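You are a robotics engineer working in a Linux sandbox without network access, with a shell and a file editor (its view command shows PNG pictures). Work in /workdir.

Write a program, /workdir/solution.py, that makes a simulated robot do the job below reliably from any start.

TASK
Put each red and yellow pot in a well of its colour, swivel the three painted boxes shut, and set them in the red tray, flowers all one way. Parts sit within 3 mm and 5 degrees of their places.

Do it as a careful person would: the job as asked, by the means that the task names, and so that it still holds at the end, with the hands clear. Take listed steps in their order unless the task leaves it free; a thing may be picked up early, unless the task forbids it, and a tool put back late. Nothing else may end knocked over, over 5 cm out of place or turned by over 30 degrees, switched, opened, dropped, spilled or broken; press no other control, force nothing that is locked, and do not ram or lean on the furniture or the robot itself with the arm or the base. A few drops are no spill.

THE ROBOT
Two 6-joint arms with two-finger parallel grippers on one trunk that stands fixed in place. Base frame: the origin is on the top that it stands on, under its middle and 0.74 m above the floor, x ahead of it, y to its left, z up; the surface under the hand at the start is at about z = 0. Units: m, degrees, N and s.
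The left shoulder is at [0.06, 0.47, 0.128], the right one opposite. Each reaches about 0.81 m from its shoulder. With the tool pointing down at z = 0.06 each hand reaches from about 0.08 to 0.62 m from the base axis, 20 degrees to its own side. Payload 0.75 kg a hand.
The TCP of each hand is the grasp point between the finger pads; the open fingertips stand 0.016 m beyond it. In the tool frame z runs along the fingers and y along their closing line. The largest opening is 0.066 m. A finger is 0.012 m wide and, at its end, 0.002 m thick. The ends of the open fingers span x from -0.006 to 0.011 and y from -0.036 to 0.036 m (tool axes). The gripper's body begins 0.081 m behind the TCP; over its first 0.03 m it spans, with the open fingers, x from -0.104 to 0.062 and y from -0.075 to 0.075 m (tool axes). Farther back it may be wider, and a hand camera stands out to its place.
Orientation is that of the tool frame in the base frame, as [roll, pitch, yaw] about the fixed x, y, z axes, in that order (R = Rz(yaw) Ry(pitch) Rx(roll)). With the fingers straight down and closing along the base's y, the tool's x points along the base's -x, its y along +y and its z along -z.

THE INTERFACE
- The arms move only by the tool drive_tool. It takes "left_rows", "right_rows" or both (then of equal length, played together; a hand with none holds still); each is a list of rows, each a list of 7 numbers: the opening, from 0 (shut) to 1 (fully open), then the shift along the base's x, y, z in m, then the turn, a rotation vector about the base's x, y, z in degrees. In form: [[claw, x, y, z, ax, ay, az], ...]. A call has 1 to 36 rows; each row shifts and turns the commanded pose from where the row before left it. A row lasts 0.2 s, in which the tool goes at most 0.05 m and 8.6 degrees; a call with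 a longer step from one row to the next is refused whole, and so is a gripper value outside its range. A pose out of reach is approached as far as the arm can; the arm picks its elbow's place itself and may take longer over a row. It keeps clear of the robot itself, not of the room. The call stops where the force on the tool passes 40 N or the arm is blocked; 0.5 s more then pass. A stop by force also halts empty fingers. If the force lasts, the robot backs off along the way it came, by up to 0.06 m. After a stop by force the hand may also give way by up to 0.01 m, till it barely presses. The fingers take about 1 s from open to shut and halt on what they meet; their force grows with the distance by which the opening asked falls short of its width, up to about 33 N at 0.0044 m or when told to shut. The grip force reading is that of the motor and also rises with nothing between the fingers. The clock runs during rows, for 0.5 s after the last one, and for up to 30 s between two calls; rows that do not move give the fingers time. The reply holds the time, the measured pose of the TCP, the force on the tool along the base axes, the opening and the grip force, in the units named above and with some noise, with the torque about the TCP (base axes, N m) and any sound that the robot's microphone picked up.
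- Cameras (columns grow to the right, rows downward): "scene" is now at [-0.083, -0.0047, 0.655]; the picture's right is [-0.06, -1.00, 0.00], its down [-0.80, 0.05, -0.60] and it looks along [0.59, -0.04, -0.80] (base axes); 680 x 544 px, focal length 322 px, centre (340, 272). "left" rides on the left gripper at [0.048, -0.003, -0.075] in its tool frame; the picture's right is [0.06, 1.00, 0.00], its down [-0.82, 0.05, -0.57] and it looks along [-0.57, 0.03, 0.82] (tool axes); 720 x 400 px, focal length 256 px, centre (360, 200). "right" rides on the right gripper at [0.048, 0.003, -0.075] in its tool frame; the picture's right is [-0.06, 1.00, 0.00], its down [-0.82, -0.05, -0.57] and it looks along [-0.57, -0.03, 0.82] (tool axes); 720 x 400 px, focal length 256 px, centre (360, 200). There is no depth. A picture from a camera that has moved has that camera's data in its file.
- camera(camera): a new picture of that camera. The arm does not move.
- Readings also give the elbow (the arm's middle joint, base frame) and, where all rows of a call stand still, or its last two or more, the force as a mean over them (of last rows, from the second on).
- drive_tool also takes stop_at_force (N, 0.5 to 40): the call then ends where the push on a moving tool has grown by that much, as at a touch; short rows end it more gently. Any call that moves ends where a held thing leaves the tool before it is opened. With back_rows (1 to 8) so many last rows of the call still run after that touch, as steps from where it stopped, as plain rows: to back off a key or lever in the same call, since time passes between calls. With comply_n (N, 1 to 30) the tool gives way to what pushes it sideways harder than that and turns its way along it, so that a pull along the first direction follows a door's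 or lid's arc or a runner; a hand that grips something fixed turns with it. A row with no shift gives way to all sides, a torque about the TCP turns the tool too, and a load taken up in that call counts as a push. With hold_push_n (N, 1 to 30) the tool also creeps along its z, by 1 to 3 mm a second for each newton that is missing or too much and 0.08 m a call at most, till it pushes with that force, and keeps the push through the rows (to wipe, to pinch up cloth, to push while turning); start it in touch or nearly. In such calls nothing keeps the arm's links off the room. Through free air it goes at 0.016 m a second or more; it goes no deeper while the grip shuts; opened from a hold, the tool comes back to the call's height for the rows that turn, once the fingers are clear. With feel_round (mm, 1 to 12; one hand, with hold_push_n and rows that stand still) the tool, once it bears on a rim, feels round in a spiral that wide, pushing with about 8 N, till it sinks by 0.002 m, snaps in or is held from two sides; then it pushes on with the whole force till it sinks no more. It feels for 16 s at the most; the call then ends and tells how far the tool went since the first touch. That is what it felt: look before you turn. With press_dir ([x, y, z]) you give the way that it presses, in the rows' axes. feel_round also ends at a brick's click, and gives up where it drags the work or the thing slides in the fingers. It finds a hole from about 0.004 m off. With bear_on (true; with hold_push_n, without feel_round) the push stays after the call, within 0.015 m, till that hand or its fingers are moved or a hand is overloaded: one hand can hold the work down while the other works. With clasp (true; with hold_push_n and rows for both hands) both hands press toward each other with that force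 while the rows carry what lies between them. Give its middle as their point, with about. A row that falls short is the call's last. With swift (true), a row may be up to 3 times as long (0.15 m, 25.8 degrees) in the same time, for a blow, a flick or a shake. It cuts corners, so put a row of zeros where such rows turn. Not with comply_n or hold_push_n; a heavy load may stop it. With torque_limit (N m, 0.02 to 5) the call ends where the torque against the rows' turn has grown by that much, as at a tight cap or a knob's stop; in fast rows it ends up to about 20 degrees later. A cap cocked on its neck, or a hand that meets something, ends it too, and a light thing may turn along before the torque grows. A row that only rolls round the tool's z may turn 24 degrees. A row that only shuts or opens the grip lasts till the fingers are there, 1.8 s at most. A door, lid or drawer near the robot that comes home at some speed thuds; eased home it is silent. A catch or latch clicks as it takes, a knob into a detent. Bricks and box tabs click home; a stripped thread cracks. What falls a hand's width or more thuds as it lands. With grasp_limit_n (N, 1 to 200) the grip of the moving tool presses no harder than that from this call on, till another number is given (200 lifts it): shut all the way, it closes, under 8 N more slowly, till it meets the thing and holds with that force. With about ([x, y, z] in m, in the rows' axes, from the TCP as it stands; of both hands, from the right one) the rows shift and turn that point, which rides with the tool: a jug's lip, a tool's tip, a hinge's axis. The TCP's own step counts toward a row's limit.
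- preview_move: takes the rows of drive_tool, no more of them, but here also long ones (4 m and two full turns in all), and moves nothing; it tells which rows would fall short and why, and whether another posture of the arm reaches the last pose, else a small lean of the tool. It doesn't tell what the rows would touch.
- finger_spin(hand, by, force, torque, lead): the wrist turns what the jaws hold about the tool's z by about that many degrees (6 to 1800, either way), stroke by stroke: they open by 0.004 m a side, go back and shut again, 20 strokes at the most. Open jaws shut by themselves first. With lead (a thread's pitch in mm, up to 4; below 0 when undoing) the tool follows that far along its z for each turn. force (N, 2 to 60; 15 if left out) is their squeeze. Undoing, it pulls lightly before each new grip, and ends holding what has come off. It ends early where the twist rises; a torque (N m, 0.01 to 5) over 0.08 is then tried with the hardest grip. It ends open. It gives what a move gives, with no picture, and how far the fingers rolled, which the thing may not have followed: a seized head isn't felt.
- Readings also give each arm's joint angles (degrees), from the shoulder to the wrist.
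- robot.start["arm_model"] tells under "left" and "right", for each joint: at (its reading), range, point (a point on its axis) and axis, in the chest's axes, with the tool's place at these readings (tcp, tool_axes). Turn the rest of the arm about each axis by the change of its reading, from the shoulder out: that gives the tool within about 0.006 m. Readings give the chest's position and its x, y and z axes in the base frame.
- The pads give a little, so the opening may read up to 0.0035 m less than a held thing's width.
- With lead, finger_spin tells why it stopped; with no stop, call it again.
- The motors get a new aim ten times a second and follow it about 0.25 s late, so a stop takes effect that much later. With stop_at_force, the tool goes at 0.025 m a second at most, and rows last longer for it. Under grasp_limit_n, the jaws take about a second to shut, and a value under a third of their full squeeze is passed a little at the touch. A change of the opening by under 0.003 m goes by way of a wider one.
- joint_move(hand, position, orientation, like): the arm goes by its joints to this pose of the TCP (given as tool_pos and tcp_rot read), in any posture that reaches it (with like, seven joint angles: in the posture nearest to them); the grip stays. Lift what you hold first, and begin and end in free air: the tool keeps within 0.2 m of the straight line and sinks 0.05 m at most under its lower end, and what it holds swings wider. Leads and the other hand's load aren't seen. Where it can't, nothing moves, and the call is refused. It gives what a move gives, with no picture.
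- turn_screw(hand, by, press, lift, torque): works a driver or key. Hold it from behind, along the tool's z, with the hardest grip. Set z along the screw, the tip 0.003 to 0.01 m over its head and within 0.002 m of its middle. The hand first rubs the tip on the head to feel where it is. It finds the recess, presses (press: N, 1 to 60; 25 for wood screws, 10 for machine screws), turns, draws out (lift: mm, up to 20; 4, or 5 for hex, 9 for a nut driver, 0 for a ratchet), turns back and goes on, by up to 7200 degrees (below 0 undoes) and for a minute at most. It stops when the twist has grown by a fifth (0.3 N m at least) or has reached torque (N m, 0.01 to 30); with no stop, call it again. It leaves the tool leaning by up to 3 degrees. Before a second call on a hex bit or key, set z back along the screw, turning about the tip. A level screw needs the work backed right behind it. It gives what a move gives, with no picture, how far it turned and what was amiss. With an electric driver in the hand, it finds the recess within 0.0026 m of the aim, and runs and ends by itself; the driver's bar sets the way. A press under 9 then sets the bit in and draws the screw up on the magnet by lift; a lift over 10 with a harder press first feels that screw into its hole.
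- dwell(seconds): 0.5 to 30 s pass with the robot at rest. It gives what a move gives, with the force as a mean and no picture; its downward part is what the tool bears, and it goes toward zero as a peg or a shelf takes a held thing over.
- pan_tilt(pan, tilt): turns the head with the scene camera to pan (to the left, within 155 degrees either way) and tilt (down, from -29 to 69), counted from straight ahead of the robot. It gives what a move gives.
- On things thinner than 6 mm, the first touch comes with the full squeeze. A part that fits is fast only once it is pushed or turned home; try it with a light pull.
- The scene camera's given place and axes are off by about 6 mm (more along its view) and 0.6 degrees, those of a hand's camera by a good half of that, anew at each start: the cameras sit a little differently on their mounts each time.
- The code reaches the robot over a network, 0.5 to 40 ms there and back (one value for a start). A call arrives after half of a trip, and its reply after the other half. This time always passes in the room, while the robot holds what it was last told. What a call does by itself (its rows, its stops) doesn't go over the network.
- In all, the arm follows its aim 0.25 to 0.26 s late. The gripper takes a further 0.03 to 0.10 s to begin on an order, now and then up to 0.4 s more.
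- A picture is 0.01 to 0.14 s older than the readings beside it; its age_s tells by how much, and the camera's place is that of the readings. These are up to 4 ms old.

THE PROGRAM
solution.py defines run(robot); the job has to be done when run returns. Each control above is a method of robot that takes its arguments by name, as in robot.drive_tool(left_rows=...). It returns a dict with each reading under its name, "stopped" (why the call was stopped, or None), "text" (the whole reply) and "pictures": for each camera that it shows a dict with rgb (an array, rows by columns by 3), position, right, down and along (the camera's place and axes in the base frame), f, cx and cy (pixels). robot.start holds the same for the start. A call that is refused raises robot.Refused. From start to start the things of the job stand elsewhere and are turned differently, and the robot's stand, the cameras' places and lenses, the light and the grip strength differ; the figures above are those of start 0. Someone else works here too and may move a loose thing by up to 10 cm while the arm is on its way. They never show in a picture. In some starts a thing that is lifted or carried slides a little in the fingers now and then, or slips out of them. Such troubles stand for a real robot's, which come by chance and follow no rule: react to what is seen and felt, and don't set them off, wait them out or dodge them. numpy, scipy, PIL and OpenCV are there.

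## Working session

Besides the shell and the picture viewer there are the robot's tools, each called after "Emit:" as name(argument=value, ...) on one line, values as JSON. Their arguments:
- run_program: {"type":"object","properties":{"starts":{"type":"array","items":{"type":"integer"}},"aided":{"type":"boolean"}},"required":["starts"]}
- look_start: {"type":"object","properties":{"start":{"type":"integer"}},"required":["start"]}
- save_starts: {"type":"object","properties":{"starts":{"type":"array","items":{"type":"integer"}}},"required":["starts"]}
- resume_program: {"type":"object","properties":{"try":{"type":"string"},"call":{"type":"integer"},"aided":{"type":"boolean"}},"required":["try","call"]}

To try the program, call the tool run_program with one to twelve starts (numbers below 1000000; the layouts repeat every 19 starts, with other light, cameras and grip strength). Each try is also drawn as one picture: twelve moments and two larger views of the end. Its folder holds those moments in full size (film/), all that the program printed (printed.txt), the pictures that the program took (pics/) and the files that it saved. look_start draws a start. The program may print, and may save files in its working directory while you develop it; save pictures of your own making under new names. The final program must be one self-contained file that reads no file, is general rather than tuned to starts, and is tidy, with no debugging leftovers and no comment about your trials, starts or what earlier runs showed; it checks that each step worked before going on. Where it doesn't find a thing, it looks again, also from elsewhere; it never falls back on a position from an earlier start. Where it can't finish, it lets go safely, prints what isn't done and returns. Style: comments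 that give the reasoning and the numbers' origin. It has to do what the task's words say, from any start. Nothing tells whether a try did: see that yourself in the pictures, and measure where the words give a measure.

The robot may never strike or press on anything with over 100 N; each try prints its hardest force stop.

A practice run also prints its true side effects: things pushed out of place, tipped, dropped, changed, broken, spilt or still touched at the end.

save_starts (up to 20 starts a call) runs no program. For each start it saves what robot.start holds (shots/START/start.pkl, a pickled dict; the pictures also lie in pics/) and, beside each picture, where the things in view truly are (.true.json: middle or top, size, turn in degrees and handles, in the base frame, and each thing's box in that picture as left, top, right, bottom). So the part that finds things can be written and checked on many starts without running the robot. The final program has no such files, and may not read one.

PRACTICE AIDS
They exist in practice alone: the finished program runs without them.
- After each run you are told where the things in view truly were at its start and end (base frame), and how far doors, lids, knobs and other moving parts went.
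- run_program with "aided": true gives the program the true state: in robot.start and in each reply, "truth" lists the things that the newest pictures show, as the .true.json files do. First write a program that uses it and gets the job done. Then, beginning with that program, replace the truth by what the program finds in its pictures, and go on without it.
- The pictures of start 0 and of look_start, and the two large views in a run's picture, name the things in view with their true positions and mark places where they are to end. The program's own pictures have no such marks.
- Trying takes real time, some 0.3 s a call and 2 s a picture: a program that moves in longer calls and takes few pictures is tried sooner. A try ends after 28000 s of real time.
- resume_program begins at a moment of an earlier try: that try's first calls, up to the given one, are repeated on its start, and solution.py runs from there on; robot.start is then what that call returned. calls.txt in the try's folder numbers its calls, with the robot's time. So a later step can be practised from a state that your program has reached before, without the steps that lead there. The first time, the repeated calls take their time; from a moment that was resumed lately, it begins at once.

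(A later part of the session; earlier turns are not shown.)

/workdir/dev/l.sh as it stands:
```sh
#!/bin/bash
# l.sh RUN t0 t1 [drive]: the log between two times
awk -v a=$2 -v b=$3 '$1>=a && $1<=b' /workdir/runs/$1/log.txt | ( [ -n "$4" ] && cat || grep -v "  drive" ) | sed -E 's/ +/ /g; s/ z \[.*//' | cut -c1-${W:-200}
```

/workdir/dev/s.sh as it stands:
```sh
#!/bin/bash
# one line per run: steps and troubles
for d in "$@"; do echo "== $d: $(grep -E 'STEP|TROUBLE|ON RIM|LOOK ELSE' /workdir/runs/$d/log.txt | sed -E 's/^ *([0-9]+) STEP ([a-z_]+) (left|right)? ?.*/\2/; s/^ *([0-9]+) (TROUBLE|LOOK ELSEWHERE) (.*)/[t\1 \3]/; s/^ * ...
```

Emit:
run_program(starts=[20,25,26,29,31,32], aided=true)

```text
start 20: the program ran to its end; ended at 518 s after 289 calls; force stops 0; side effects: none; picture: runs/014_start20/film.png
truly, at the start (base frame, m): red gift tray middle [0.35, 0.225, 0.008], turned -91.0 degrees; painted pine box middle [0.084, 0.176, 0.013], turned -71.0 degrees; yellow pot middle [0.11, -0.266, 0.009], turned 53.0 degrees; red pot middle [0.372, -0.001, 0.009], turned 60.0 degrees; painted pine box middle [0.208, 0.329, 0.013], turned -118.0 degrees; yellow pot middle [0.2, 0.123, 0.009], turned -24.0 degrees; red pot middle [0.148, -0.008, 0.009], turned -137.0 degrees; painted pine box middle [0.377, -0.23, 0.013], turned 155.0 degrees; yellow pot middle [0.177, -0.113, 0.009], turned 99.0 degrees; red pot middle [0.275, -0.158, 0.009], turned -102.0 degrees; painted swivel lid middle [0.252, 0.406, 0.03], turned to 130.0 degrees (shut 0.0, open 135.0); gift set leaflet middle [0.559, 0.141, 0.133], turned -91.0 degrees; painted swivel lid middle [0.456, -0.269, 0.03], turned to 130.0 degrees (shut 0.0, open 135.0); painted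 swivel lid middle [0.058, 0.26, 0.03], turned to 130.0 degrees (shut 0.0, open 135.0); brass top nut middle [0.248, -0.33, 0.023], turned -90.0 degrees; green bead middle [0.243, -0.405, 0.028], turned -90.0 degrees
truly, at the end (base frame, m): red gift tray middle [0.349, 0.225, 0.008], turned -91.0 degrees; painted pine box middle [0.35, 0.224, 0.017], turned -1.0 degrees; painted pine box middle [0.351, 0.294, 0.017], turned -2.0 degrees; painted pine box middle [0.348, 0.157, 0.017], turned -1.0 degrees; green bead middle [0.243, -0.405, 0.028], turned -90.0 degrees; red bead middle [0.243, -0.485, 0.02], turned -90.0 degrees; short lamp arm middle [0.338, -0.415, 0.012], turned -88.0 degrees; brass top nut middle [0.248, -0.33, 0.023], turned -90.0 degrees; long lamp arm middle [0.413, -0.425, 0.012], turned -88.0 degrees; painted swivel lid middle [0.35, 0.295, 0.034], turned to 0.8 degrees (shut 0.0, open 135.0); marble lamp base middle [0.288, -0.65, 0.084], turned -90.0 degrees; painted swivel lid middle [0.35, 0.224, 0.034], turned to 0.0 degrees (shut 0.0, open 135.0); painted swivel lid middle [0.348, 0.157, 0.034], turned to 0.0 degrees (shut 0.0, open 135.0); lamp tree leaflet middle [0.585, -0.65, 0.133], turned -90.0 degrees
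truly, parts that move: painted swivel lid turns from 0 (shut) to 135 (open) degrees: 130 at the start, 130 to 130 on the way, 130 at the end; painted swivel lid turns from 0 (shut) to 135 (open) degrees: 130 at the start, 130 to 130 on the way, 130 at the end; painted swivel lid turns from 0 (shut) to 135 (open) degrees: 130 at the start, 130 to 130 on the way, 130 at the end; painted swivel lid turns from 0 (shut) to 135 (open) degrees: 130 at the start, 130 to 130 on the way, 130 at the end; painted swivel lid turns from 0 (shut) to 135 (open) degrees: 130 at the start, 130 to 130 on the way, 130 at the end; painted swivel lid turns from 0 (shut) to 135 (open) degrees: 0 at the start, 0 to 0 on the way, -0 at the end; painted swivel lid turns from 0 (shut) to 135 (open) degrees: 1.7 at the start, 1.7 to 1.7 on the way, 1.7 at the end; painted swivel lid turns from 0 (shut) to 135 (open) degrees: 130 at the start, 130 to 130 on the way, 130 at the end
Setback: the red pot is not where it was
Done.

start 25: the program ran to its end; ended at 591 s after 340 calls; force stops 0; side effects: none; picture: runs/014_start25/film.png
truly, at the start (base frame, m): red gift tray middle [0.327, 0.006, 0.008], turned -89.0 degrees; painted pine box middle [0.131, 0.297, 0.013], turned 92.0 degrees; yellow pot middle [0.431, -0.054, 0.009], turned -70.0 degrees; red pot middle [0.141, -0.128, 0.009], turned 153.0 degrees; painted pine box middle [0.296, 0.204, 0.013], turned -122.0 degrees; yellow pot middle [0.536, -0.241, 0.009], turned -6.0 degrees; red pot middle [0.089, -0.199, 0.009], turned -83.0 degrees; painted pine box middle [0.147, -0.02, 0.013], turned -123.0 degrees; yellow pot middle [0.394, -0.155, 0.009], turned -148.0 degrees; red pot middle [0.283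, -0.158, 0.009], turned 9.0 degrees; painted swivel lid middle [0.344, 0.278, 0.03], turned to 130.0 degrees (shut 0.0, open 135.0); painted swivel lid middle [0.198, 0.052, 0.03], turned to 130.0 degrees (shut 0.0, open 135.0); painted swivel lid middle [0.131, 0.208, 0.03], turned to 130.0 degrees (shut 0.0, open 135.0); gift set leaflet middle [0.585, 0.02, 0.133], turned -90.0 degrees; brass top nut middle [0.248, -0.43, 0.023], turned -90.0 degrees; green bead middle [0.243, -0.505, 0.028], turned -90.0 degrees
truly, at the end (base frame, m): red gift tray middle [0.326, 0.008, 0.008], turned -89.0 degrees; painted pine box middle [0.327, 0.008, 0.017], turned -179.0 degrees; painted pine box middle [0.326, 0.076, 0.017], turned -179.0 degrees; painted pine box middle [0.328, -0.059, 0.017], turned -179.0 degrees; green bead middle [0.243, -0.505, 0.028], turned -90.0 degrees; brass top nut middle [0.248, -0.43, 0.023], turned -90.0 degrees; red bead middle [0.243, -0.585, 0.02], turned -90.0 degrees; short lamp arm middle [0.338, -0.515, 0.012], turned -88.0 degrees; long lamp arm middle [0.413, -0.525, 0.012], turned -88.0 degrees; marble lamp base middle [0.288, -0.75, 0.084], turned -90.0 degrees
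truly, parts that move: painted swivel lid turns from 0 (shut) to 135 (open) degrees: 130 at the start, 130 to 130 on the way, 130 at the end; painted swivel lid turns from 0 (shut) to 135 (open) degrees: 130 at the start, 130 to 130 on the way, 130 at the end; painted swivel lid turns from 0 (shut) to 135 (open) degrees: 130 at the start, 130 to 130 on the way, 130 at the end; painted swivel lid turns from 0 (shut) to 135 (open) degrees: 130 at the start, -0 to 130.1 on the way, -0 at the end; painted swivel lid turns from 0 (shut) to 135 (open) degrees: 130 at the start, 130 to 130 on the way, 130 at the end; painted swivel lid turns from 0 (shut) to 135 (open) degrees: 130.1 at the start, 130.1 to 130.1 on the way, 130.1 at the end; painted swivel lid turns from 0 (shut) to 135 (open) degrees: 130 at the start, 130 to 130 on the way, 130 at the end; painted swivel lid turns from 0 (shut) to 135 (open) degrees: 8.5 at the start, -0 to 8.5 on the way, -0 at the end
Setback: there is no free way for the left hand
while setting down: the place for the red pot is no longer free
Setback: the box is not where it was
Done.

start 26: the program ran to its end; ended at 548 s after 313 calls; force stops 0; side effects: none; picture: runs/014_start26/film.png
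truly, at the start (base frame, m): red gift tray middle [0.289, 0.088, 0.008], turned -102.0 degrees; painted pine box middle [0.208, 0.324, 0.013], turned -119.0 degrees; yellow pot middle [0.479, 0.002, 0.009], turned 127.0 degrees; red pot middle [0.3, -0.144, 0.009], turned -145.0 degrees; painted pine box middle [0.44, 0.306, 0.013], turned 108.0 degrees; yellow pot middle [0.542, -0.232, 0.009], turned 77.0 degrees; red pot middle [0.146, -0.295, 0.009], turned -145.0 degrees; painted pine box middle [0.407, -0.19, 0.013], turned -57.0 degrees; yellow pot middle [0.074, -0.075, 0.009], turned -54.0 degrees; red pot middle [0.124, -0.197, 0.009], turned 171.0 degrees; painted swivel lid middle [0.465, 0.221, 0.03], turned to 130.0 degrees (shut 0.0, open 135.0); painted swivel lid middle [0.362, -0.115, 0.03], turned to 130.0 degrees (shut 0.0, open 135.0); painted swivel lid middle [0.253, 0.4, 0.03], turned to 130.0 degrees (shut 0.0, open 135.0); gift set leaflet middle [0.635, 0.07, 0.133], turned -90.0 degrees; brass top nut middle [0.298, -0.38, 0.023], turned -90.0 degrees; green bead middle [0.293, -0.455, 0.028], turned -90.0 degrees
truly, at the end (base frame, m): red gift tray middle [0.289, 0.09, 0.008], turned -102.0 degrees; painted pine box middle [0.304, 0.156, 0.017], turned 168.0 degrees; painted pine box middle [0.29, 0.09, 0.017], turned 168.0 degrees; painted pine box middle [0.275, 0.024, 0.017], turned 167.0 degrees; green bead middle [0.293, -0.455, 0.028], turned -90.0 degrees; red bead middle [0.293, -0.535, 0.02], turned -90.0 degrees; brass top nut middle [0.298, -0.38, 0.023], turned -90.0 degrees; short lamp arm middle [0.388, -0.465, 0.012], turned -88.0 degrees; long lamp arm middle [0.463, -0.475, 0.012], turned -88.0 degrees; marble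 lamp base middle [0.338, -0.7, 0.084], turned -90.0 degrees; painted swivel lid middle [0.304, 0.156, 0.034], turned to 0.1 degrees (shut 0.0, open 135.0); painted swivel lid middle [0.29, 0.09, 0.034], turned to 0.0 degrees (shut 0.0, open 135.0)
truly, parts that move: painted swivel lid turns from 0 (shut) to 135 (open) degrees: 130 at the start, 130 to 130 on the way, 130 at the end; painted swivel lid turns from 0 (shut) to 135 (open) degrees: 130 at the start, 130 to 130 on the way, 130 at the end; painted swivel lid turns from 0 (shut) to 135 (open) degrees: 130 at the start, 130 to 130 on the way, 130 at the end; painted swivel lid turns from 0 (shut) to 135 (open) degrees: 130 at the start, 129.9 to 130 on the way, 130 at the end; painted swivel lid turns from 0 (shut) to 135 (open) degrees: 129.9 at the start, 129.9 to 129.9 on the way, 129.9 at the end; painted swivel lid turns from 0 (shut) to 135 (open) degrees: 130 at the start, 130 to 130 on the way, 130 at the end; painted swivel lid turns from 0 (shut) to 135 (open) degrees: 130 at the start, 130 to 130 on the way, 130 at the end; painted swivel lid turns from 0 (shut) to 135 (open) degrees: 130 at the start, 130 to 130 on the way, 130 at the end
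Setback: there is no free way for the left hand
Done.

start 29: the program ran to its end; ended at 573 s after 344 calls; force stops 0; side effects: none; picture: runs/014_start29/film.png
truly, at the start (base frame, m): red gift tray middle [0.191, 0.051, 0.008], turned -34.0 degrees; painted pine box middle [0.213, 0.252, 0.013], turned -61.0 degrees; yellow pot middle [0.323, -0.157, 0.009], turned 157.0 degrees; red pot middle [0.389, 0.121, 0.009], turned -174.0 degrees; painted pine box middle [0.35, 0.246, 0.013], turned 76.0 degrees; yellow pot middle [0.227, -0.226, 0.009], turned 13.0 degrees; red pot middle [0.424, 0.013, 0.009], turned -86.0 degrees; painted pine box middle [0.455, -0.301, 0.013], turned 166.0 degrees; yellow pot middle [0.036, -0.144, 0.009], turned -86.0 degrees; red pot middle [0.213, -0.375, 0.009], turned 129.0 degrees; painted swivel lid middle [0.326, 0.16, 0.03], turned to 130.0 degrees (shut 0.0, open 135.0); painted swivel lid middle [0.173, 0.331, 0.03], turned to 130.0 degrees (shut 0.0, open 135.0); gift set leaflet middle [0.579, 0.049, 0.133], turned -92.0 degrees; painted swivel lid middle [0.54, -0.326, 0.03], turned to 130.0 degrees (shut 0.0, open 135.0); brass top nut middle [0.248, -0.43, 0.023], turned -90.0 degrees; green bead middle [0.243, -0.505, 0.028], turned -90.0 degrees
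truly, at the end (base frame, m): red gift tray middle [0.191, 0.049, 0.008], turned -34.0 degrees; painted pine box middle [0.192, 0.049, 0.017], turned -124.0 degrees; painted pine box middle [0.135, 0.086, 0.017], turned -124.0 degrees; painted pine box middle [0.247, 0.012, 0.017], turned -124.0 degrees; green bead middle [0.243, -0.505, 0.028], turned -90.0 degrees; brass top nut middle [0.248, -0.43, 0.023], turned -90.0 degrees; short lamp arm middle [0.338, -0.515, 0.012], turned -88.0 degrees; red bead middle [0.243, -0.585, 0.02], turned -90.0 degrees; long lamp arm middle [0.413, -0.525, 0.012], turned -88.0 degrees; marble lamp base middle [0.288, -0.75, 0.084], turned -90.0 degrees
truly, parts that move: painted swivel lid turns from 0 (shut) to 135 (open) degrees: 130 at the start, 130 to 130 on the way, 130 at the end; painted swivel lid turns from 0 (shut) to 135 (open) degrees: 130 at the start, 130 to 130 on the way, 130 at the end; painted swivel lid turns from 0 (shut) to 135 (open) degrees: 130 at the start, 130 to 130 on the way, 130 at the end; painted swivel lid turns from 0 (shut) to 135 (open) degrees: 130 at the start, -0 to 130 on the way, -0 at the end; painted swivel lid turns from 0 (shut) to 135 (open) degrees: 130 at the start, 130 to 130 on the way, 130 at the end; painted swivel lid turns from 0 (shut) to 135 (open) degrees: 130 at the start, 130 to 130 on the way, 130 at the end; painted swivel lid turns from 0 (shut) to 135 (open) degrees: -0 at the start, -0 to -0 on the way, -0 at the end; painted swivel lid turns from 0 (shut) to 135 (open) degrees: 130 at the start, 130 to 130 on the way, 130 at the end
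Setback: a box is not seen to lie shut and flat in its pocket
Done.

start 31: the program ran to its end; ended at 729 s after 325 calls; force stops 0; side effects: none; picture: runs/014_start31/film.png
truly, at the start (base frame, m): red gift tray middle [0.329, 0.022, 0.008], turned -85.0 degrees; painted pine box middle [0.153, 0.19, 0.013], turned 11.0 degrees; yellow pot middle [0.454, -0.135, 0.009], turned 40.0 degrees; red pot middle [0.159, 0.1, 0.009], turned 129.0 degrees; painted pine box middle [0.378, 0.265, 0.013], turned 139.0 degrees; yellow pot middle [0.451, -0.043, 0.009], turned 152.0 degrees; red pot middle [0.189, -0.125, 0.009], turned -168.0 degrees; painted pine box middle [0.618, -0.23, 0.013], turned 139.0 degrees; yellow pot middle [0.445, -0.292, 0.009], turned 18.0 degrees; red pot middle [0.169, -0.338, 0.009], turned -34.0 degrees; painted swivel lid middle [0.443, 0.206, 0.03], turned to 130.0 degrees (shut 0.0, open 135.0); brass top nut middle [0.298, -0.38, 0.023], turned -90.0 degrees; gift set leaflet middle [0.615, 0.143, 0.133], turned -95.0 degrees; green bead middle [0.293, -0.455, 0.028], turned -90.0 degrees; short lamp arm middle [0.388, -0.465, 0.012], turned -88.0 degrees; painted swivel lid middle [0.066, 0.176, 0.03], turned to 130.0 degrees (shut 0.0, open 135.0)
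truly, at the end (base frame, m): red gift tray middle [0.329, 0.022, 0.008], turned -85.0 degrees; painted pine box middle [0.329, 0.022, 0.017], turned 5.0 degrees; painted pine box middle [0.323, 0.089, 0.017], turned 5.0 degrees; painted pine box middle [0.335, -0.045, 0.017], turned 5.0 degrees; green bead middle [0.293, -0.455, 0.028], turned -90.0 degrees; red bead middle [0.293, -0.535, 0.02], turned -90.0 degrees; brass top nut middle [0.298, -0.38, 0.023], turned -90.0 degrees; short lamp arm middle [0.388, -0.465, 0.012], turned -88.0 degrees; long lamp arm middle [0.463, -0.475, 0.012], turned -88.0 degrees; marble lamp base middle [0.338, -0.7, 0.084], turned -90.0 degrees
truly, parts that move: painted swivel lid turns from 0 (shut) to 135 (open) degrees: 130 at the start, 130 to 130 on the way, 130 at the end; painted swivel lid turns from 0 (shut) to 135 (open) degrees: 130 at the start, 130 to 130 on the way, 130 at the end; painted swivel lid turns from 0 (shut) to 135 (open) degrees: 130 at the start, -0 to 130 on the way, -0 at the end; painted swivel lid turns from 0 (shut) to 135 (open) degrees: 129.8 at the start, 129.8 to 129.8 on the way, 129.8 at the end; painted swivel lid turns from 0 (shut) to 135 (open) degrees: 130 at the start, 130 to 130 on the way, 130 at the end; painted swivel lid turns from 0 (shut) to 135 (open) degrees: 130 at the start, 130 to 130 on the way, 130 at the end; painted swivel lid turns from 0 (shut) to 135 (open) degrees: 130 at the start, 130 to 130 on the way, 130 at the end; painted swivel lid turns from 0 (shut) to 135 (open) degrees: 129.8 at the start, 129.8 to 129.8 on the way, 129.8 at the end
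Setback: the box is not where it was
Setback: the yellow pot did not enter its well
Done.

start 32: the program ran to its end; ended at 524 s after 312 calls; force stops 0; side effects: none; picture: runs/014_start32/film.png
truly, at the start (base frame, m): red gift tray middle [0.367, 0.008, 0.008], turned -134.0 degrees; painted pine box middle [0.351, 0.274, 0.013], turned -165.0 degrees; yellow pot middle [0.199, -0.073, 0.009], turned 82.0 degrees; red pot middle [0.198, 0.033, 0.009], turned -113.0 degrees; painted pine box middle [0.172, 0.246, 0.013], turned -52.0 degrees; yellow pot middle [0.242, -0.243, 0.009], turned 36.0 degrees; red pot middle [0.217, -0.172, 0.009], turned 27.0 degrees; painted pine box middle [0.432, -0.226, 0.013], turned 56.0 degrees; yellow pot middle [0.317, -0.317, 0.009], turned 0.0 degrees; red pot middle [0.097, -0.258, 0.009], turned -59.0 degrees; short lamp arm middle [0.388, -0.515, 0.012], turned -88.0 degrees; green bead middle [0.293, -0.505, 0.028], turned -90.0 degrees; long lamp arm middle [0.463, -0.525, 0.012], turned -88.0 degrees; brass top nut middle [0.298, -0.43, 0.023], turned -90.0 degrees; red bead middle [0.293, -0.585, 0.02], turned -90.0 degrees; painted swivel lid middle [0.38, -0.297, 0.03], turned to 130.0 degrees (shut 0.0, open 135.0)
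truly, at the end (base frame, m): red gift tray middle [0.367, 0.01, 0.008], turned -134.0 degrees; painted pine box middle [0.413, 0.058, 0.017], turned -44.0 degrees; painted pine box middle [0.366, 0.01, 0.017], turned -44.0 degrees; painted pine box middle [0.319, -0.039, 0.017], turned -44.0 degrees; green bead middle [0.293, -0.505, 0.028], turned -90.0 degrees; brass top nut middle [0.298, -0.43, 0.023], turned -90.0 degrees; red bead middle [0.293, -0.585, 0.02], turned -90.0 degrees; short lamp arm middle [0.388, -0.515, 0.012], turned -88.0 degrees; long lamp arm middle [0.463, -0.525, 0.012], turned -88.0 degrees; marble lamp base middle [0.338, -0.75, 0.084], turned -90.0 degrees
truly, parts that move: painted swivel lid turns from 0 (shut) to 135 (open) degrees: 130 at the start, -0 to 130 on the way, -0 at the end; painted swivel lid turns from 0 (shut) to 135 (open) degrees: 130 at the start, 130 to 130 on the way, 130 at the end; painted swivel lid turns from 0 (shut) to 135 (open) degrees: 130 at the start, 130 to 130 on the way, 130 at the end; painted swivel lid turns from 0 (shut) to 135 (open) degrees: 130 at the start, 130 to 130 on the way, 130 at the end; painted swivel lid turns from 0 (shut) to 135 (open) degrees: 130.1 at the start, 130.1 to 130.1 on the way, 130.1 at the end; painted swivel lid turns from 0 (shut) to 135 (open) degrees: 130 at the start, 130 to 130 on the way, 130 at the end; painted swivel lid turns from 0 (shut) to 135 (open) degrees: -0 at the start, -0 to -0 on the way, -0 at the end; painted swivel lid turns from 0 (shut) to 135 (open) degrees: -0 at the start, -0 to -0 on the way, -0 at the end
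Setback: the box is not where it was
Done.
```

```bash
cd /workdir/runs; ../dev/s.sh 014*; grep -h -E "dipped" 014*/log.txt | sed -E 's/ +/ /g; s/^ [0-9]+ dipped //' | tr '\n' ' '; echo; grep -h -E "seat check" 014*/log.txt | sed -E 's/ +/ /g' | awk '{print}' | cut -c1-100 | sort -k9 | head -12
```

```text
== 014_start20: calibrate calibrate fill fill fill [t113 the red pot is not where it was ] fill fill fill fill shut shut carry_aside shut seat seat carry_aside seat look_over look_over 
== 014_start25: calibrate calibrate fill fill fill fill [t148 there is no free way for the left hand ] look_into fill fill carry_aside fill shut shut carry_aside shut seat seat seat RIM508 look_over [t532 the box is not where it was ] seat look_over look_over 
== 014_start26: calibrate calibrate fill fill fill fill fill [t208 there is no free way for the left hand ] look_into fill fill shut shut shut seat RIM415 seat RIM458 RIM464 RIM473 seat look_over look_over 
== 014_start29: calibrate calibrate fill fill fill fill fill fill shut carry_aside shut shut seat seat RIM411 RIM421 RIM427 RIM433 seat RIM482 look_over look_over [t516 a box is not seen to lie shut and flat in its pocket ] seat look_over look_over 
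== 014_start31: calibrate [t26 the box is not where it was ] calibrate fill fill fill fill fill [t285 the yellow pot did not enter its well ] look_into fill fill shut shut carry_aside shut seat seat seat RIM688 look_over look_over 
== 014_start32: calibrate calibrate fill fill fill fill fill carry_aside fill shut shut carry_aside shut seat seat seat look_over [t466 the box is not where it was ] seat look_over look_over 
[-1.5 1.4 4.6] [-1.2 1. 6.2] [0.1 0.5 9. ] [ 0. -1. 3.3] [1. 1.5 5.9] [-1.2 1.9 12.4] [0.1 0.1 8. ] [-0. -1.2 9.3] [ 0.3 -0.1 10.5] [-0.2 -0.7 8. ] [ 0.8 -1.7 11.2] [ 0.5 -1.4 11.4] [ 1.1 0.1 10.8] [-0.9 0.5 7.4] [-0.1 0.1 7.1] [-0.5 -0.1 5.3] [-0.1 -0.5 13.4] [ 1. 0. 10.6] [ 1.3 -0.3 10.5] [-1.6 -0.6 11.5] [0.5 1.3 6.5] [ 0. -0. 9.8] [-0.3 -0.5 6.9] [-0.8 0. 7.9] [-0.8 0.5 6. ] [ 0. -0.8 8.9] [ 0.8 1. 11.7] [ 0.2 -0.4 7.8] [-0.6 0.1 5.1] [-0. -0.6 7. ] [ 0.1 -0.6 4.6] [-0.2 -0.4 9.2] 
 508 seat check [8.3 6. 6.3 8.5] flat 0.56 free 0.67 [-2.3 -1.8 2.1] [0.1 0.4]
 557 seat check [-2.9 5. 11.2 3.2] flat 0.59 free 0.59 [ 1.7 -0.7 -0.8] [0.1 1.1]
 568 seat check [2.3 3.6 8.2 6.9] flat 0.62 free 0.60 [ 0. -0.3 1.8] [-0.1 0.9]
 532 seat check [4.8 8.2 7.8 4.4] flat 0.62 free 0.70 [-0.5 1. 0.4] [-0.6 -0.4]
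 576 seat check [4. 5.9 3.2 1.3] flat 0.64 free 0.52 [-0.4 -0. -0.2] [ 0.2 -0. ]
 586 seat check [7.3 2.7 4.9 9.5] flat 0.65 free 0.65 [-0.7 -0.9 1. ] [0.2 0.5]
 504 seat check [5.9 3.1 3.4 6.2] flat 0.69 free 0.70 [ 2.1 0.2 -0.2] [-0.2 0.9]
 714 seat check [5.8 2.9 1.8 4.6] flat 0.77 free 0.75 [0. 0.2 0.2] [-0. -0.6]
 725 seat check [6.4 1.7 1.2 5.9] flat 0.79 free 0.77 [-0.4 0.4 0.1] [-0.1 -0.6]
 450 seat check [4.2 3.7 3.4 3.8] flat 0.81 free 0.82 [-1.7 0.8 -0.2] [-0.1 0.3]
 514 seat check [6.3 4.4 3.8 5.6] flat 0.82 free 0.85 [0.5 1. 1.1] [-0.5 0.9]
 622 seat check [3.9 3.6 3.3 3.7] flat 0.84 free 0.87 [ 0.6 -0.5 -0.3] [ 0.4 -0.3]
```

```bash
cd /workdir/dev; ./l.sh 014_start29 403 441 d | grep -v -E "hold|travel" | cut -c1-150;  ./l.sh 014_start26 452 480 d | grep -v -E "hold|travel"| cut -c1-150
```

```text
 403 drive 23 [-0.7 3.5 -4.7] [-0.1 -1.1 1. -0.3 -0.1 -0.1] sag [-0.2 -0. -0.3 0.1 -1. -0.2]
 403 fit #77 tray share 0.82 n 130 [197.3 40.6 56. 0. -1.7 -0.2 -0.1 0.3 0.2 0. ]
 403 offset [ 7.4 -2.1 1.5] 0.0
 405 drive 3 [ 2.3 -1.6 -4.4] [ 0.3 -0.6 0.1 0. -0.1 0.1] sag [-0.3 -0.9 0.5 -0.1 -1.1 -0.3]
 405 fit #78 tray share 0.90 n 38 [192.9 41.9 56. 0. 0.1 -0.2 -0.1 0.3 0.2 0.1]
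 406 drive 1 [-0.6 -0.7 -3.8] [-0. -0.3 -0.3 0.1 0.3 -0. ] sag [-0.2 -1.1 0.5 -0.1 -1.1 -0.2]
 407 drive 1 [ 0.1 -0.7 -4. ] [ 0.1 -0.2 -0.4 -0.1 0.5 0. ] sag [-0.2 -1.2 0.4 -0. -1. -0.2]
 408 drive 1 [ 0.3 -2.2 -0.4] [ 0.1 0.2 -0.4 0.1 -0. 0.1] sag [-0.2 -1.3 0.3 -0.1 -0.8 -0.2]
 410 drive 1 [ 0.1 0.2 -0.2] [-0. 0. -0.1 0. 0.1 -0.1] sag [-0.2 -1.2 0.1 -0. -0.8 -0.2]
 411 dip [ 0. 0.2 0.3 0. -0.3 0. ] 1.2
 411 dipped [-0.1 -0.5 13.4]
 411 ON RIM
 413 drive 3 [ 0.6 -0.3 -0.7] [ 0.1 -0. -0.1 0.1 0.1 0. ] sag [-0.2 -1.2 0.1 -0. -0.8 -0.2]
 414 drive 1 [0.1 0.1 5.1] [ 0.1 0.6 -0.1 -0.1 -0.1 0.1] sag [-0.2 -1.2 0.1 -0. -0.8 -0.2]
 414 fit #80 tray share 0.94 n 58 [192.4 41.4 56.5 0. 0. -0.1 0.1 0.4 0.1 0.2]
 416 drive 1 [ 0.2 -0.3 2.7] [ 0. 0.3 -0. 0.1 -0.1 -0. ] sag [-0.2 -1. 0.1 -0.1 -0.8 -0.2]
 417 drive 1 [0.4 0. 2.4] [ 0. 0.3 -0.1 0.1 0. -0. ] sag [-0.2 -0.9 0.1 -0. -0.9 -0.2]
 418 drive 1 [1.1 1.2 2.3] [ 0. 0.3 -0. 0.1 0.3 -0. ] sag [-0.2 -0.8 0.1 -0. -0.8 -0.2]
 419 drive 1 [-0.6 -1.5 1.2] [ 0. 0.2 -0.1 -0. -0.3 0. ] sag [-0.2 -0.7 0. 0. -0.7 -0.2]
 421 dip [-0. 0.8 0.1 0.1 -0.4 -0. ] 1.4
 421 dipped [ 1. 0. 10.6]
 421 ON RIM
 422 drive 3 [-1.7 -0.1 -5.6] [-0.1 -0.8 0.3 -0.1 -0.4 -0.1] sag [-0.1 -0.6 0. 0. -0.8 -0.2]
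 424 drive 1 [-0.5 -0.6 -1.4] [-0. -0.2 0.1 0. -0.2 -0. ] sag [-0.1 -0.6 0. 0. -0.8 -0.2]
 424 fit #82 tray share 0.83 n 43 [193.2 41.8 56.1 0. 0. -0.2 -0.1 0.3 0.2 0.1]
 425 drive 1 [-0. -0.1 -0. ] [-0. -0. 0. 0. -0. 0.1] sag [-0.2 -0.7 0. 0. -0.9 -0.2]
 427 dip [-0. 0.5 0.2 0.2 -0.3 0. ] 1.1
 427 dipped [ 1.3 -0.3 10.5]
 427 ON RIM
 429 drive 3 [-0.7 -0.6 -4.8] [-0. -0.7 0.2 0. -0.3 -0.2] sag [-0.2 -0.7 0. 0. -0.9 -0.2]
 430 drive 1 [-0.9 -0.5 1.2] [-0. 0.3 -0.2 -0.1 -0. -0. ] sag [-0.2 -0.7 0. 0. -0.9 -0.2]
 430 fit #84 tray share 0.93 n 53 [192.2 41.2 56.7 0. 0.2 -0.1 0.1 0.4 0.1 0.2]
 431 drive 1 [-0.2 -0.1 0.1] [-0. 0. 0. 0.1 -0.1 -0.1] sag [-0.2 -0.6 -0. -0. -0.9 -0.2]
 433 dip [ 0. 0.8 0. -0. -0.3 0.1] 1.4
 433 dipped [-1.6 -0.6 11.5]
 433 ON RIM
 435 drive 3 [-0.4 -2.3 -5.8] [ 0. -0.4 -0.4 0.1 0.1 0.1] sag [-0.2 -0.6 -0. -0. -1. -0.2]
 436 drive 1 [-0.5 -0.9 -0.3] [-0. 0.2 -0.4 0.1 0.2 -0. ] sag [-0.2 -0.6 -0. -0. -1. -0.2]
 436 fit #86 tray share 0.89 n 39 [192.9 41.5 56.3 0. 0.2 -0.1 -0. 0.3 0.2 0.1]
 437 drive 1 [ 0.9 0.7 -0.2] [ 0. -0. -0. 0. 0.3 0.2] sag [-0.2 -0.5 -0.2 0. -0.9 -0.2]
 438 drive 1 [-1.1 -0.7 -0.4] [-0. 0. -0.1 -0.2 -0.1 0. ] sag [-0.2 -0.5 -0.2 0. -0.8 -0.1]
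 439 drive 1 [ 0.5 -0.5 0.3] [ 0. 0. 0. 0.1 -0.2 0.2] sag [-0.2 -0.5 -0.2 -0. -0.8 -0.1]
 441 drive 1 [ 1. 1.2 -0. ] [ 0. -0.1 0.1 0.1 0.3 -0. ] sag [-0.2 -0.5 -0.2 0. -0.9 -0.1]
 452 drive 3 [ 1. -0.3 -0.9] [ 0.1 0. -0.2 0.1 0.3 -0.1] sag [-0.1 -0.4 -0.6 -0. -0.6 0.1]
 452 fit #82 tray share 0.88 n 59 [286.8 102.6 -12.9 0. -0.1 -0.1 0.1 0.1 0.3 0.1]
 453 drive 1 [ 1.2 -0.2 -0. ] [-0. -0. 0. 0.4 0.1 -0.1] sag [-0.1 -0.4 -0.7 -0. -0.5 0.1]
 454 drive 1 [ 1. -0.1 -0. ] [ 0. -0. 0. 0.2 0.1 -0.2] sag [-0.1 -0.4 -0.7 0.1 -0.5 0. ]
 455 drive 1 [ 1.1 0.1 -0.1] [ 0. 0. -0.1 0.2 0.2 -0.2] sag [-0.1 -0.4 -0.7 0.2 -0.5 -0. ]
 456 drive 1 [-1. -0.1 0.1] [ 0. -0. 0. -0.3 -0.2 -0.1] sag [-0.1 -0.4 -0.7 0.3 -0.4 -0.1]
 458 dip [ 0.1 0.6 -0.1 -0.1 -0.5 -0.1] 1.1
 458 dipped [ 0.8 -1.7 11.2]
 458 ON RIM
 460 drive 3 [-0.8 0.3 -6.3] [-0. -0.6 -0.1 -0.2 0.3 0. ] sag [-0.1 -0.4 -0.7 0.2 -0.5 -0.1]
 461 drive 1 [-0.8 0. -0.3] [-0. 0.1 -0.2 -0.1 0.2 -0. ] sag [-0.1 -0.4 -0.7 0.2 -0.5 -0.1]
 461 fit #84 tray share 0.72 n 48 [286.8 102.5 -12.9 0. 0.4 -0.1 0.2 0.1 0.3 0.1]
 462 drive 1 [-0.4 0.2 0.1] [ 0. -0. 0.1 -0.1 -0.1 -0. ] sag [-0.1 -0.3 -0.8 0.1 -0.4 -0.1]
 464 dip [-0. 0.5 0.1 0.1 -0.6 0. ] 1.2
 464 dipped [ 0.5 -1.4 11.4]
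 464 ON RIM
 465 drive 3 [-0.1 -0.6 -7.4] [-0. -0.8 -0.1 0.1 0.2 -0.2] sag [-0.1 -0.4 -0.7 0.1 -0.4 -0.1]
 466 drive 1 [ 0.4 -0.2 -1.2] [ 0.1 -0.1 -0.1 -0. 0.1 0.1] sag [-0.1 -0.4 -0.7 0.1 -0.4 -0.1]
 466 fit #86 tray share 0.75 n 51 [286.7 102.3 -13.1 0. 0. -0. 0.2 0.1 0.3 0.1]
 468 drive 1 [ 0.6 0.2 -0. ] [ 0. 0. -0.1 0.1 0.2 0. ] sag [-0. -0.4 -0.8 0.1 -0.4 -0.1]
 469 drive 1 [ 0.6 0.4 -0. ] [-0. -0. 0.1 0.1 0.1 -0. ] sag [-0. -0.4 -0.8 0.1 -0.3 -0.1]
 470 drive 1 [ 0.6 0.4 -0.1] [-0. -0. -0. 0.1 0.2 0. ] sag [-0. -0.4 -0.7 0.2 -0.3 -0.1]
 471 drive 1 [ 0.6 -0.1 -1.5] [ 0. -0. -0.2 0.1 0.3 -0.1] sag [-0. -0.4 -0.8 0.2 -0.2 -0.1]
 473 dip [-0. 0.5 -0.2 0.2 0.3 -0.1] 0.9
 473 dipped [ 1.1 0.1 10.8]
 473 ON RIM
 475 drive 3 [ 0.1 -0.1 -7.8] [ 0.1 -0.9 0.2 -0.2 0.1 0.1] sag [-0. -0.4 -0.8 0.2 -0.1 -0.1]
 476 drive 1 [-0.2 1.1 -0.3] [ 0. -0.3 0.4 -0.3 -0.2 0. ] sag [-0. -0.4 -0.8 0.2 -0.1 -0.1]
 476 fit #88 tray share 0.83 n 54 [286.9 102.4 -13.2 0. 0.2 -0.1 0. 0.2 0.4 0.1]
 477 drive 1 [-1. -1.2 0.6] [ 0. 0. 0.1 -0.1 -0.5 0.1] sag [-0. -0.5 -0.7 0.2 -0.2 -0.1]
 478 drive 1 [ 0.2 -0.1 0.1] [ 0. 0. -0. 0. 0. 0.] sag [-0. -0.5 -0.7 0.1 -0.4 -0.1]
 480 dip [ 0. 1. 0.1 -0. -0.3 0. ] 1.2
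 480 dipped [-0.9 0.5 7.4]
```

```bash
cd /workdir/dev; ./l.sh 014_start31 15 27 | grep -v SURV; ./l.sh 014_start31 268 286 d | cut -c1-170 | grep -v SURV; echo; ./l.sh 014_start25 135 160| grep -v SURV; echo; ./l.sh 014_start26 198 209| grep -v SURV; echo;  ./l.sh 014_start25 528 533| grep -v SURV; ./l.sh 014_start32 462 467| grep -v SURV; ./l.sh 014_start29 512 517| grep -v SURV; ./l.sh 014_start20 105 114| grep -v SURV
```

```text
 26 fit #2 box share 0.04 n 9 [365.1 298.7 145.6 129.3 3.3 -2.5 -1. 3.6 5.1 3. ]
 26 TROUBLE the box is not where it was 
 26 travel left [259.8 470. 250. ] yaw -0 room 0.016
 277 drive 40 [ 5.6 -0.6 -5.4] [ 0.1 -1. 0.8 1.5 -0.8 -1.1] sag [ 0. -0.3 -0.1 -1.9 -0.4 1.9]
 277 fit #38 hold yellow pot share 0.92 n 55 [-0. -0.1 1.6 -0.6 -0.7 -0. 0. ]
 277 fit #38 box share 0.89 n 185 [154.3 181.7 11.5 130.1 4.1 0.2 -0.1 0.1 0.1 0.1]
 277 offset [ 4.8 -8. -3.2] -1.0
 279 drive 3 [ 1.8 -2. -10.7] [ 0.1 -0.7 -0.5 0.4 0.4 -0.7] sag [ 0. -1.1 0.5 -0.7 -1. 1.1]
 279 fit #39 hold yellow pot share 0.80 n 49 [ 1.2 0. -1.9 0.7 0.7 -0. 0. ]
 279 fit #39 box share 0.71 n 63 [152.6 186.6 11.7 130.2 0.5 0.1 -0.1 0.2 0.2 0.2]
 281 drive 2 [-0.1 -2. -6.5] [-0. -0.4 -0.2 -0. -0.1 -0.3] sag [ 0.1 -1.4 0.3 -0.5 -0.9 0.8]
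 282 drive 2 [ 0. 1.4 -1.5] [ 0. -0.4 0.6 -0.1 -0. 0.3] sag [ 0.1 -1.5 0.3 -0.5 -0.9 0.7]
 283 drive 1 [-0.1 0.4 0.2] [-0. 0.1 -0.1 -0.1 0.3 0. ] sag [ 0.1 -1.6 0.4 -0.6 -0.9 0.8]
 285 dip [-0. 0.1 0.1 -0.3 0. 0.1] 0.7
 285 lowered [1.1 1.5 6.7]
 285 TROUBLE the yellow pot did not enter its well 
 285 travel right [ 454.3 -296.3 30.8] yaw 0 room 0.016

 141 fit #29 red pot share 0.86 n 64 [ 87.7 -194.5 -0.2 0. 1.1 -0. -0.1 0.4 0.5 0. ]
 141 offset [-0.1 -1.5 -1.1] -0.0
 144 fit #30 red pot share 0.92 n 72 [ 87.1 -195.3 -0.2 0. 0.7 0.1 -0.1 0.2 0.3 0. ]
 147 fit #31 red pot share 0.79 n 62 [ 87.7 -194.8 -0.2 0. -0.6 0.1 -0.3 0.1 0.4 0. ]
 148 gripped red pot 0.0315 [ 0.8 -0.7 -0.4] [ 5.6 -0.1 3.1]
 148 TROUBLE there is no free way for the left hand 
 148 travel left [ 87.7 -197.7 30.7] yaw -90 room 0.016
 152 fit #32 hold red pot share 0.98 n 59 [-1.1 -0.2 1.1 1.1 -0.5 -0. 0. ]
 152 travel left [388.1 190.6 31.1] yaw -89 room 0.016

 203 fit #38 yellow pot share 0.94 n 66 [ 71.6 -61.4 -0. 0. 0.3 0.2 0.1 0.1 0.2 0. ]
 208 gripped yellow pot 0.032 [-0.4 -0.4 0.7] [-0.4 -0. 5.7]
 208 TROUBLE there is no free way for the left hand 
 208 travel left [ 71.5 -61.1 30.7] yaw -75 room 0.005

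 532 fit #105 tray share 0.75 n 83 [324.4 14.4 1.3 0. -0.3 -0.1 0.1 0.6 1.9 0.2]
 532 offset [0.1 1.1 0.3] 0.0
 532 fit #105 box share 0.42 n 30 [ 325.1 11.8 -179.9 -0.7 -0.2 -0. 0. 0.5 0.5 0.4]
 532 TROUBLE the box is not where it was 
 532 travel left [260.1 469.9 250. ] yaw -0 room 0.016
 466 fit #93 tray share 0.81 n 73 [353.1 -0.6 -44.9 0. 0.7 0.1 0.1 5.7 5.7 0.2]
 466 offset [-2.5 -0.4 -0.4] -1.0
 466 fit #93 box share 0.51 n 37 [357.4 3.2 -42.5 0.3 -0.6 0.1 0.2 0.7 0.7 0.4]
 466 fit #93 box share 0.46 n 33 [359.3 7.5 -42.9 -0.7 -2.5 4.1 -2. 1.2 1.8 0.6]
 466 TROUBLE the box is not where it was 
 466 travel right [ 259.9 -470.1 250. ] yaw -0 room 0.016
 516 fit #100 tray share 0.71 n 105 [193.3 38.4 55. 0. 4.4 -0.1 -0.2 0.6 0.5 0.1]
 516 offset [ 3.3 -5.1 -0.8] -1.0
 516 fit #100 box-L share 0.63 n 59 [ 244.1 9.5 -125. -0. -11.8 -0.3 -0. 0.4 0.5 0.2]
 516 fit #100 box share 0.70 n 69 [ 247.4 2.9 -124.6 0.9 -10.2 -6.4 -3.6 2.4 1.2 0.3]
 516 seat check [ 8.5 14. 19.4 13.8] flat 0.63 free 0.70 [-4.4 -6.7 11.8] [-0. -0.]
 516 TROUBLE a box is not seen to lie shut and flat in its pocket 
 516 travel left [260. 469.9 250. ] yaw -0 room 0.016
 111 fit #22 red pot share 1.00 n 70 [ 282.5 -171.1 -0.1 0. 0.8 0.1 0. 0.4 0.4 0. ]
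 111 offset [ 2.6 -2.9 -0.8] -0.0
 113 fit #23 red pot share 0.00 n 0 [ 281.1 -169.6 -0.1 0. 0. 0. 0. 8. 8. 0. ]
 113 TROUBLE the red pot is not where it was 
 113 travel right [ 260.3 -469.9 250. ] yaw -0 room 0.016
```

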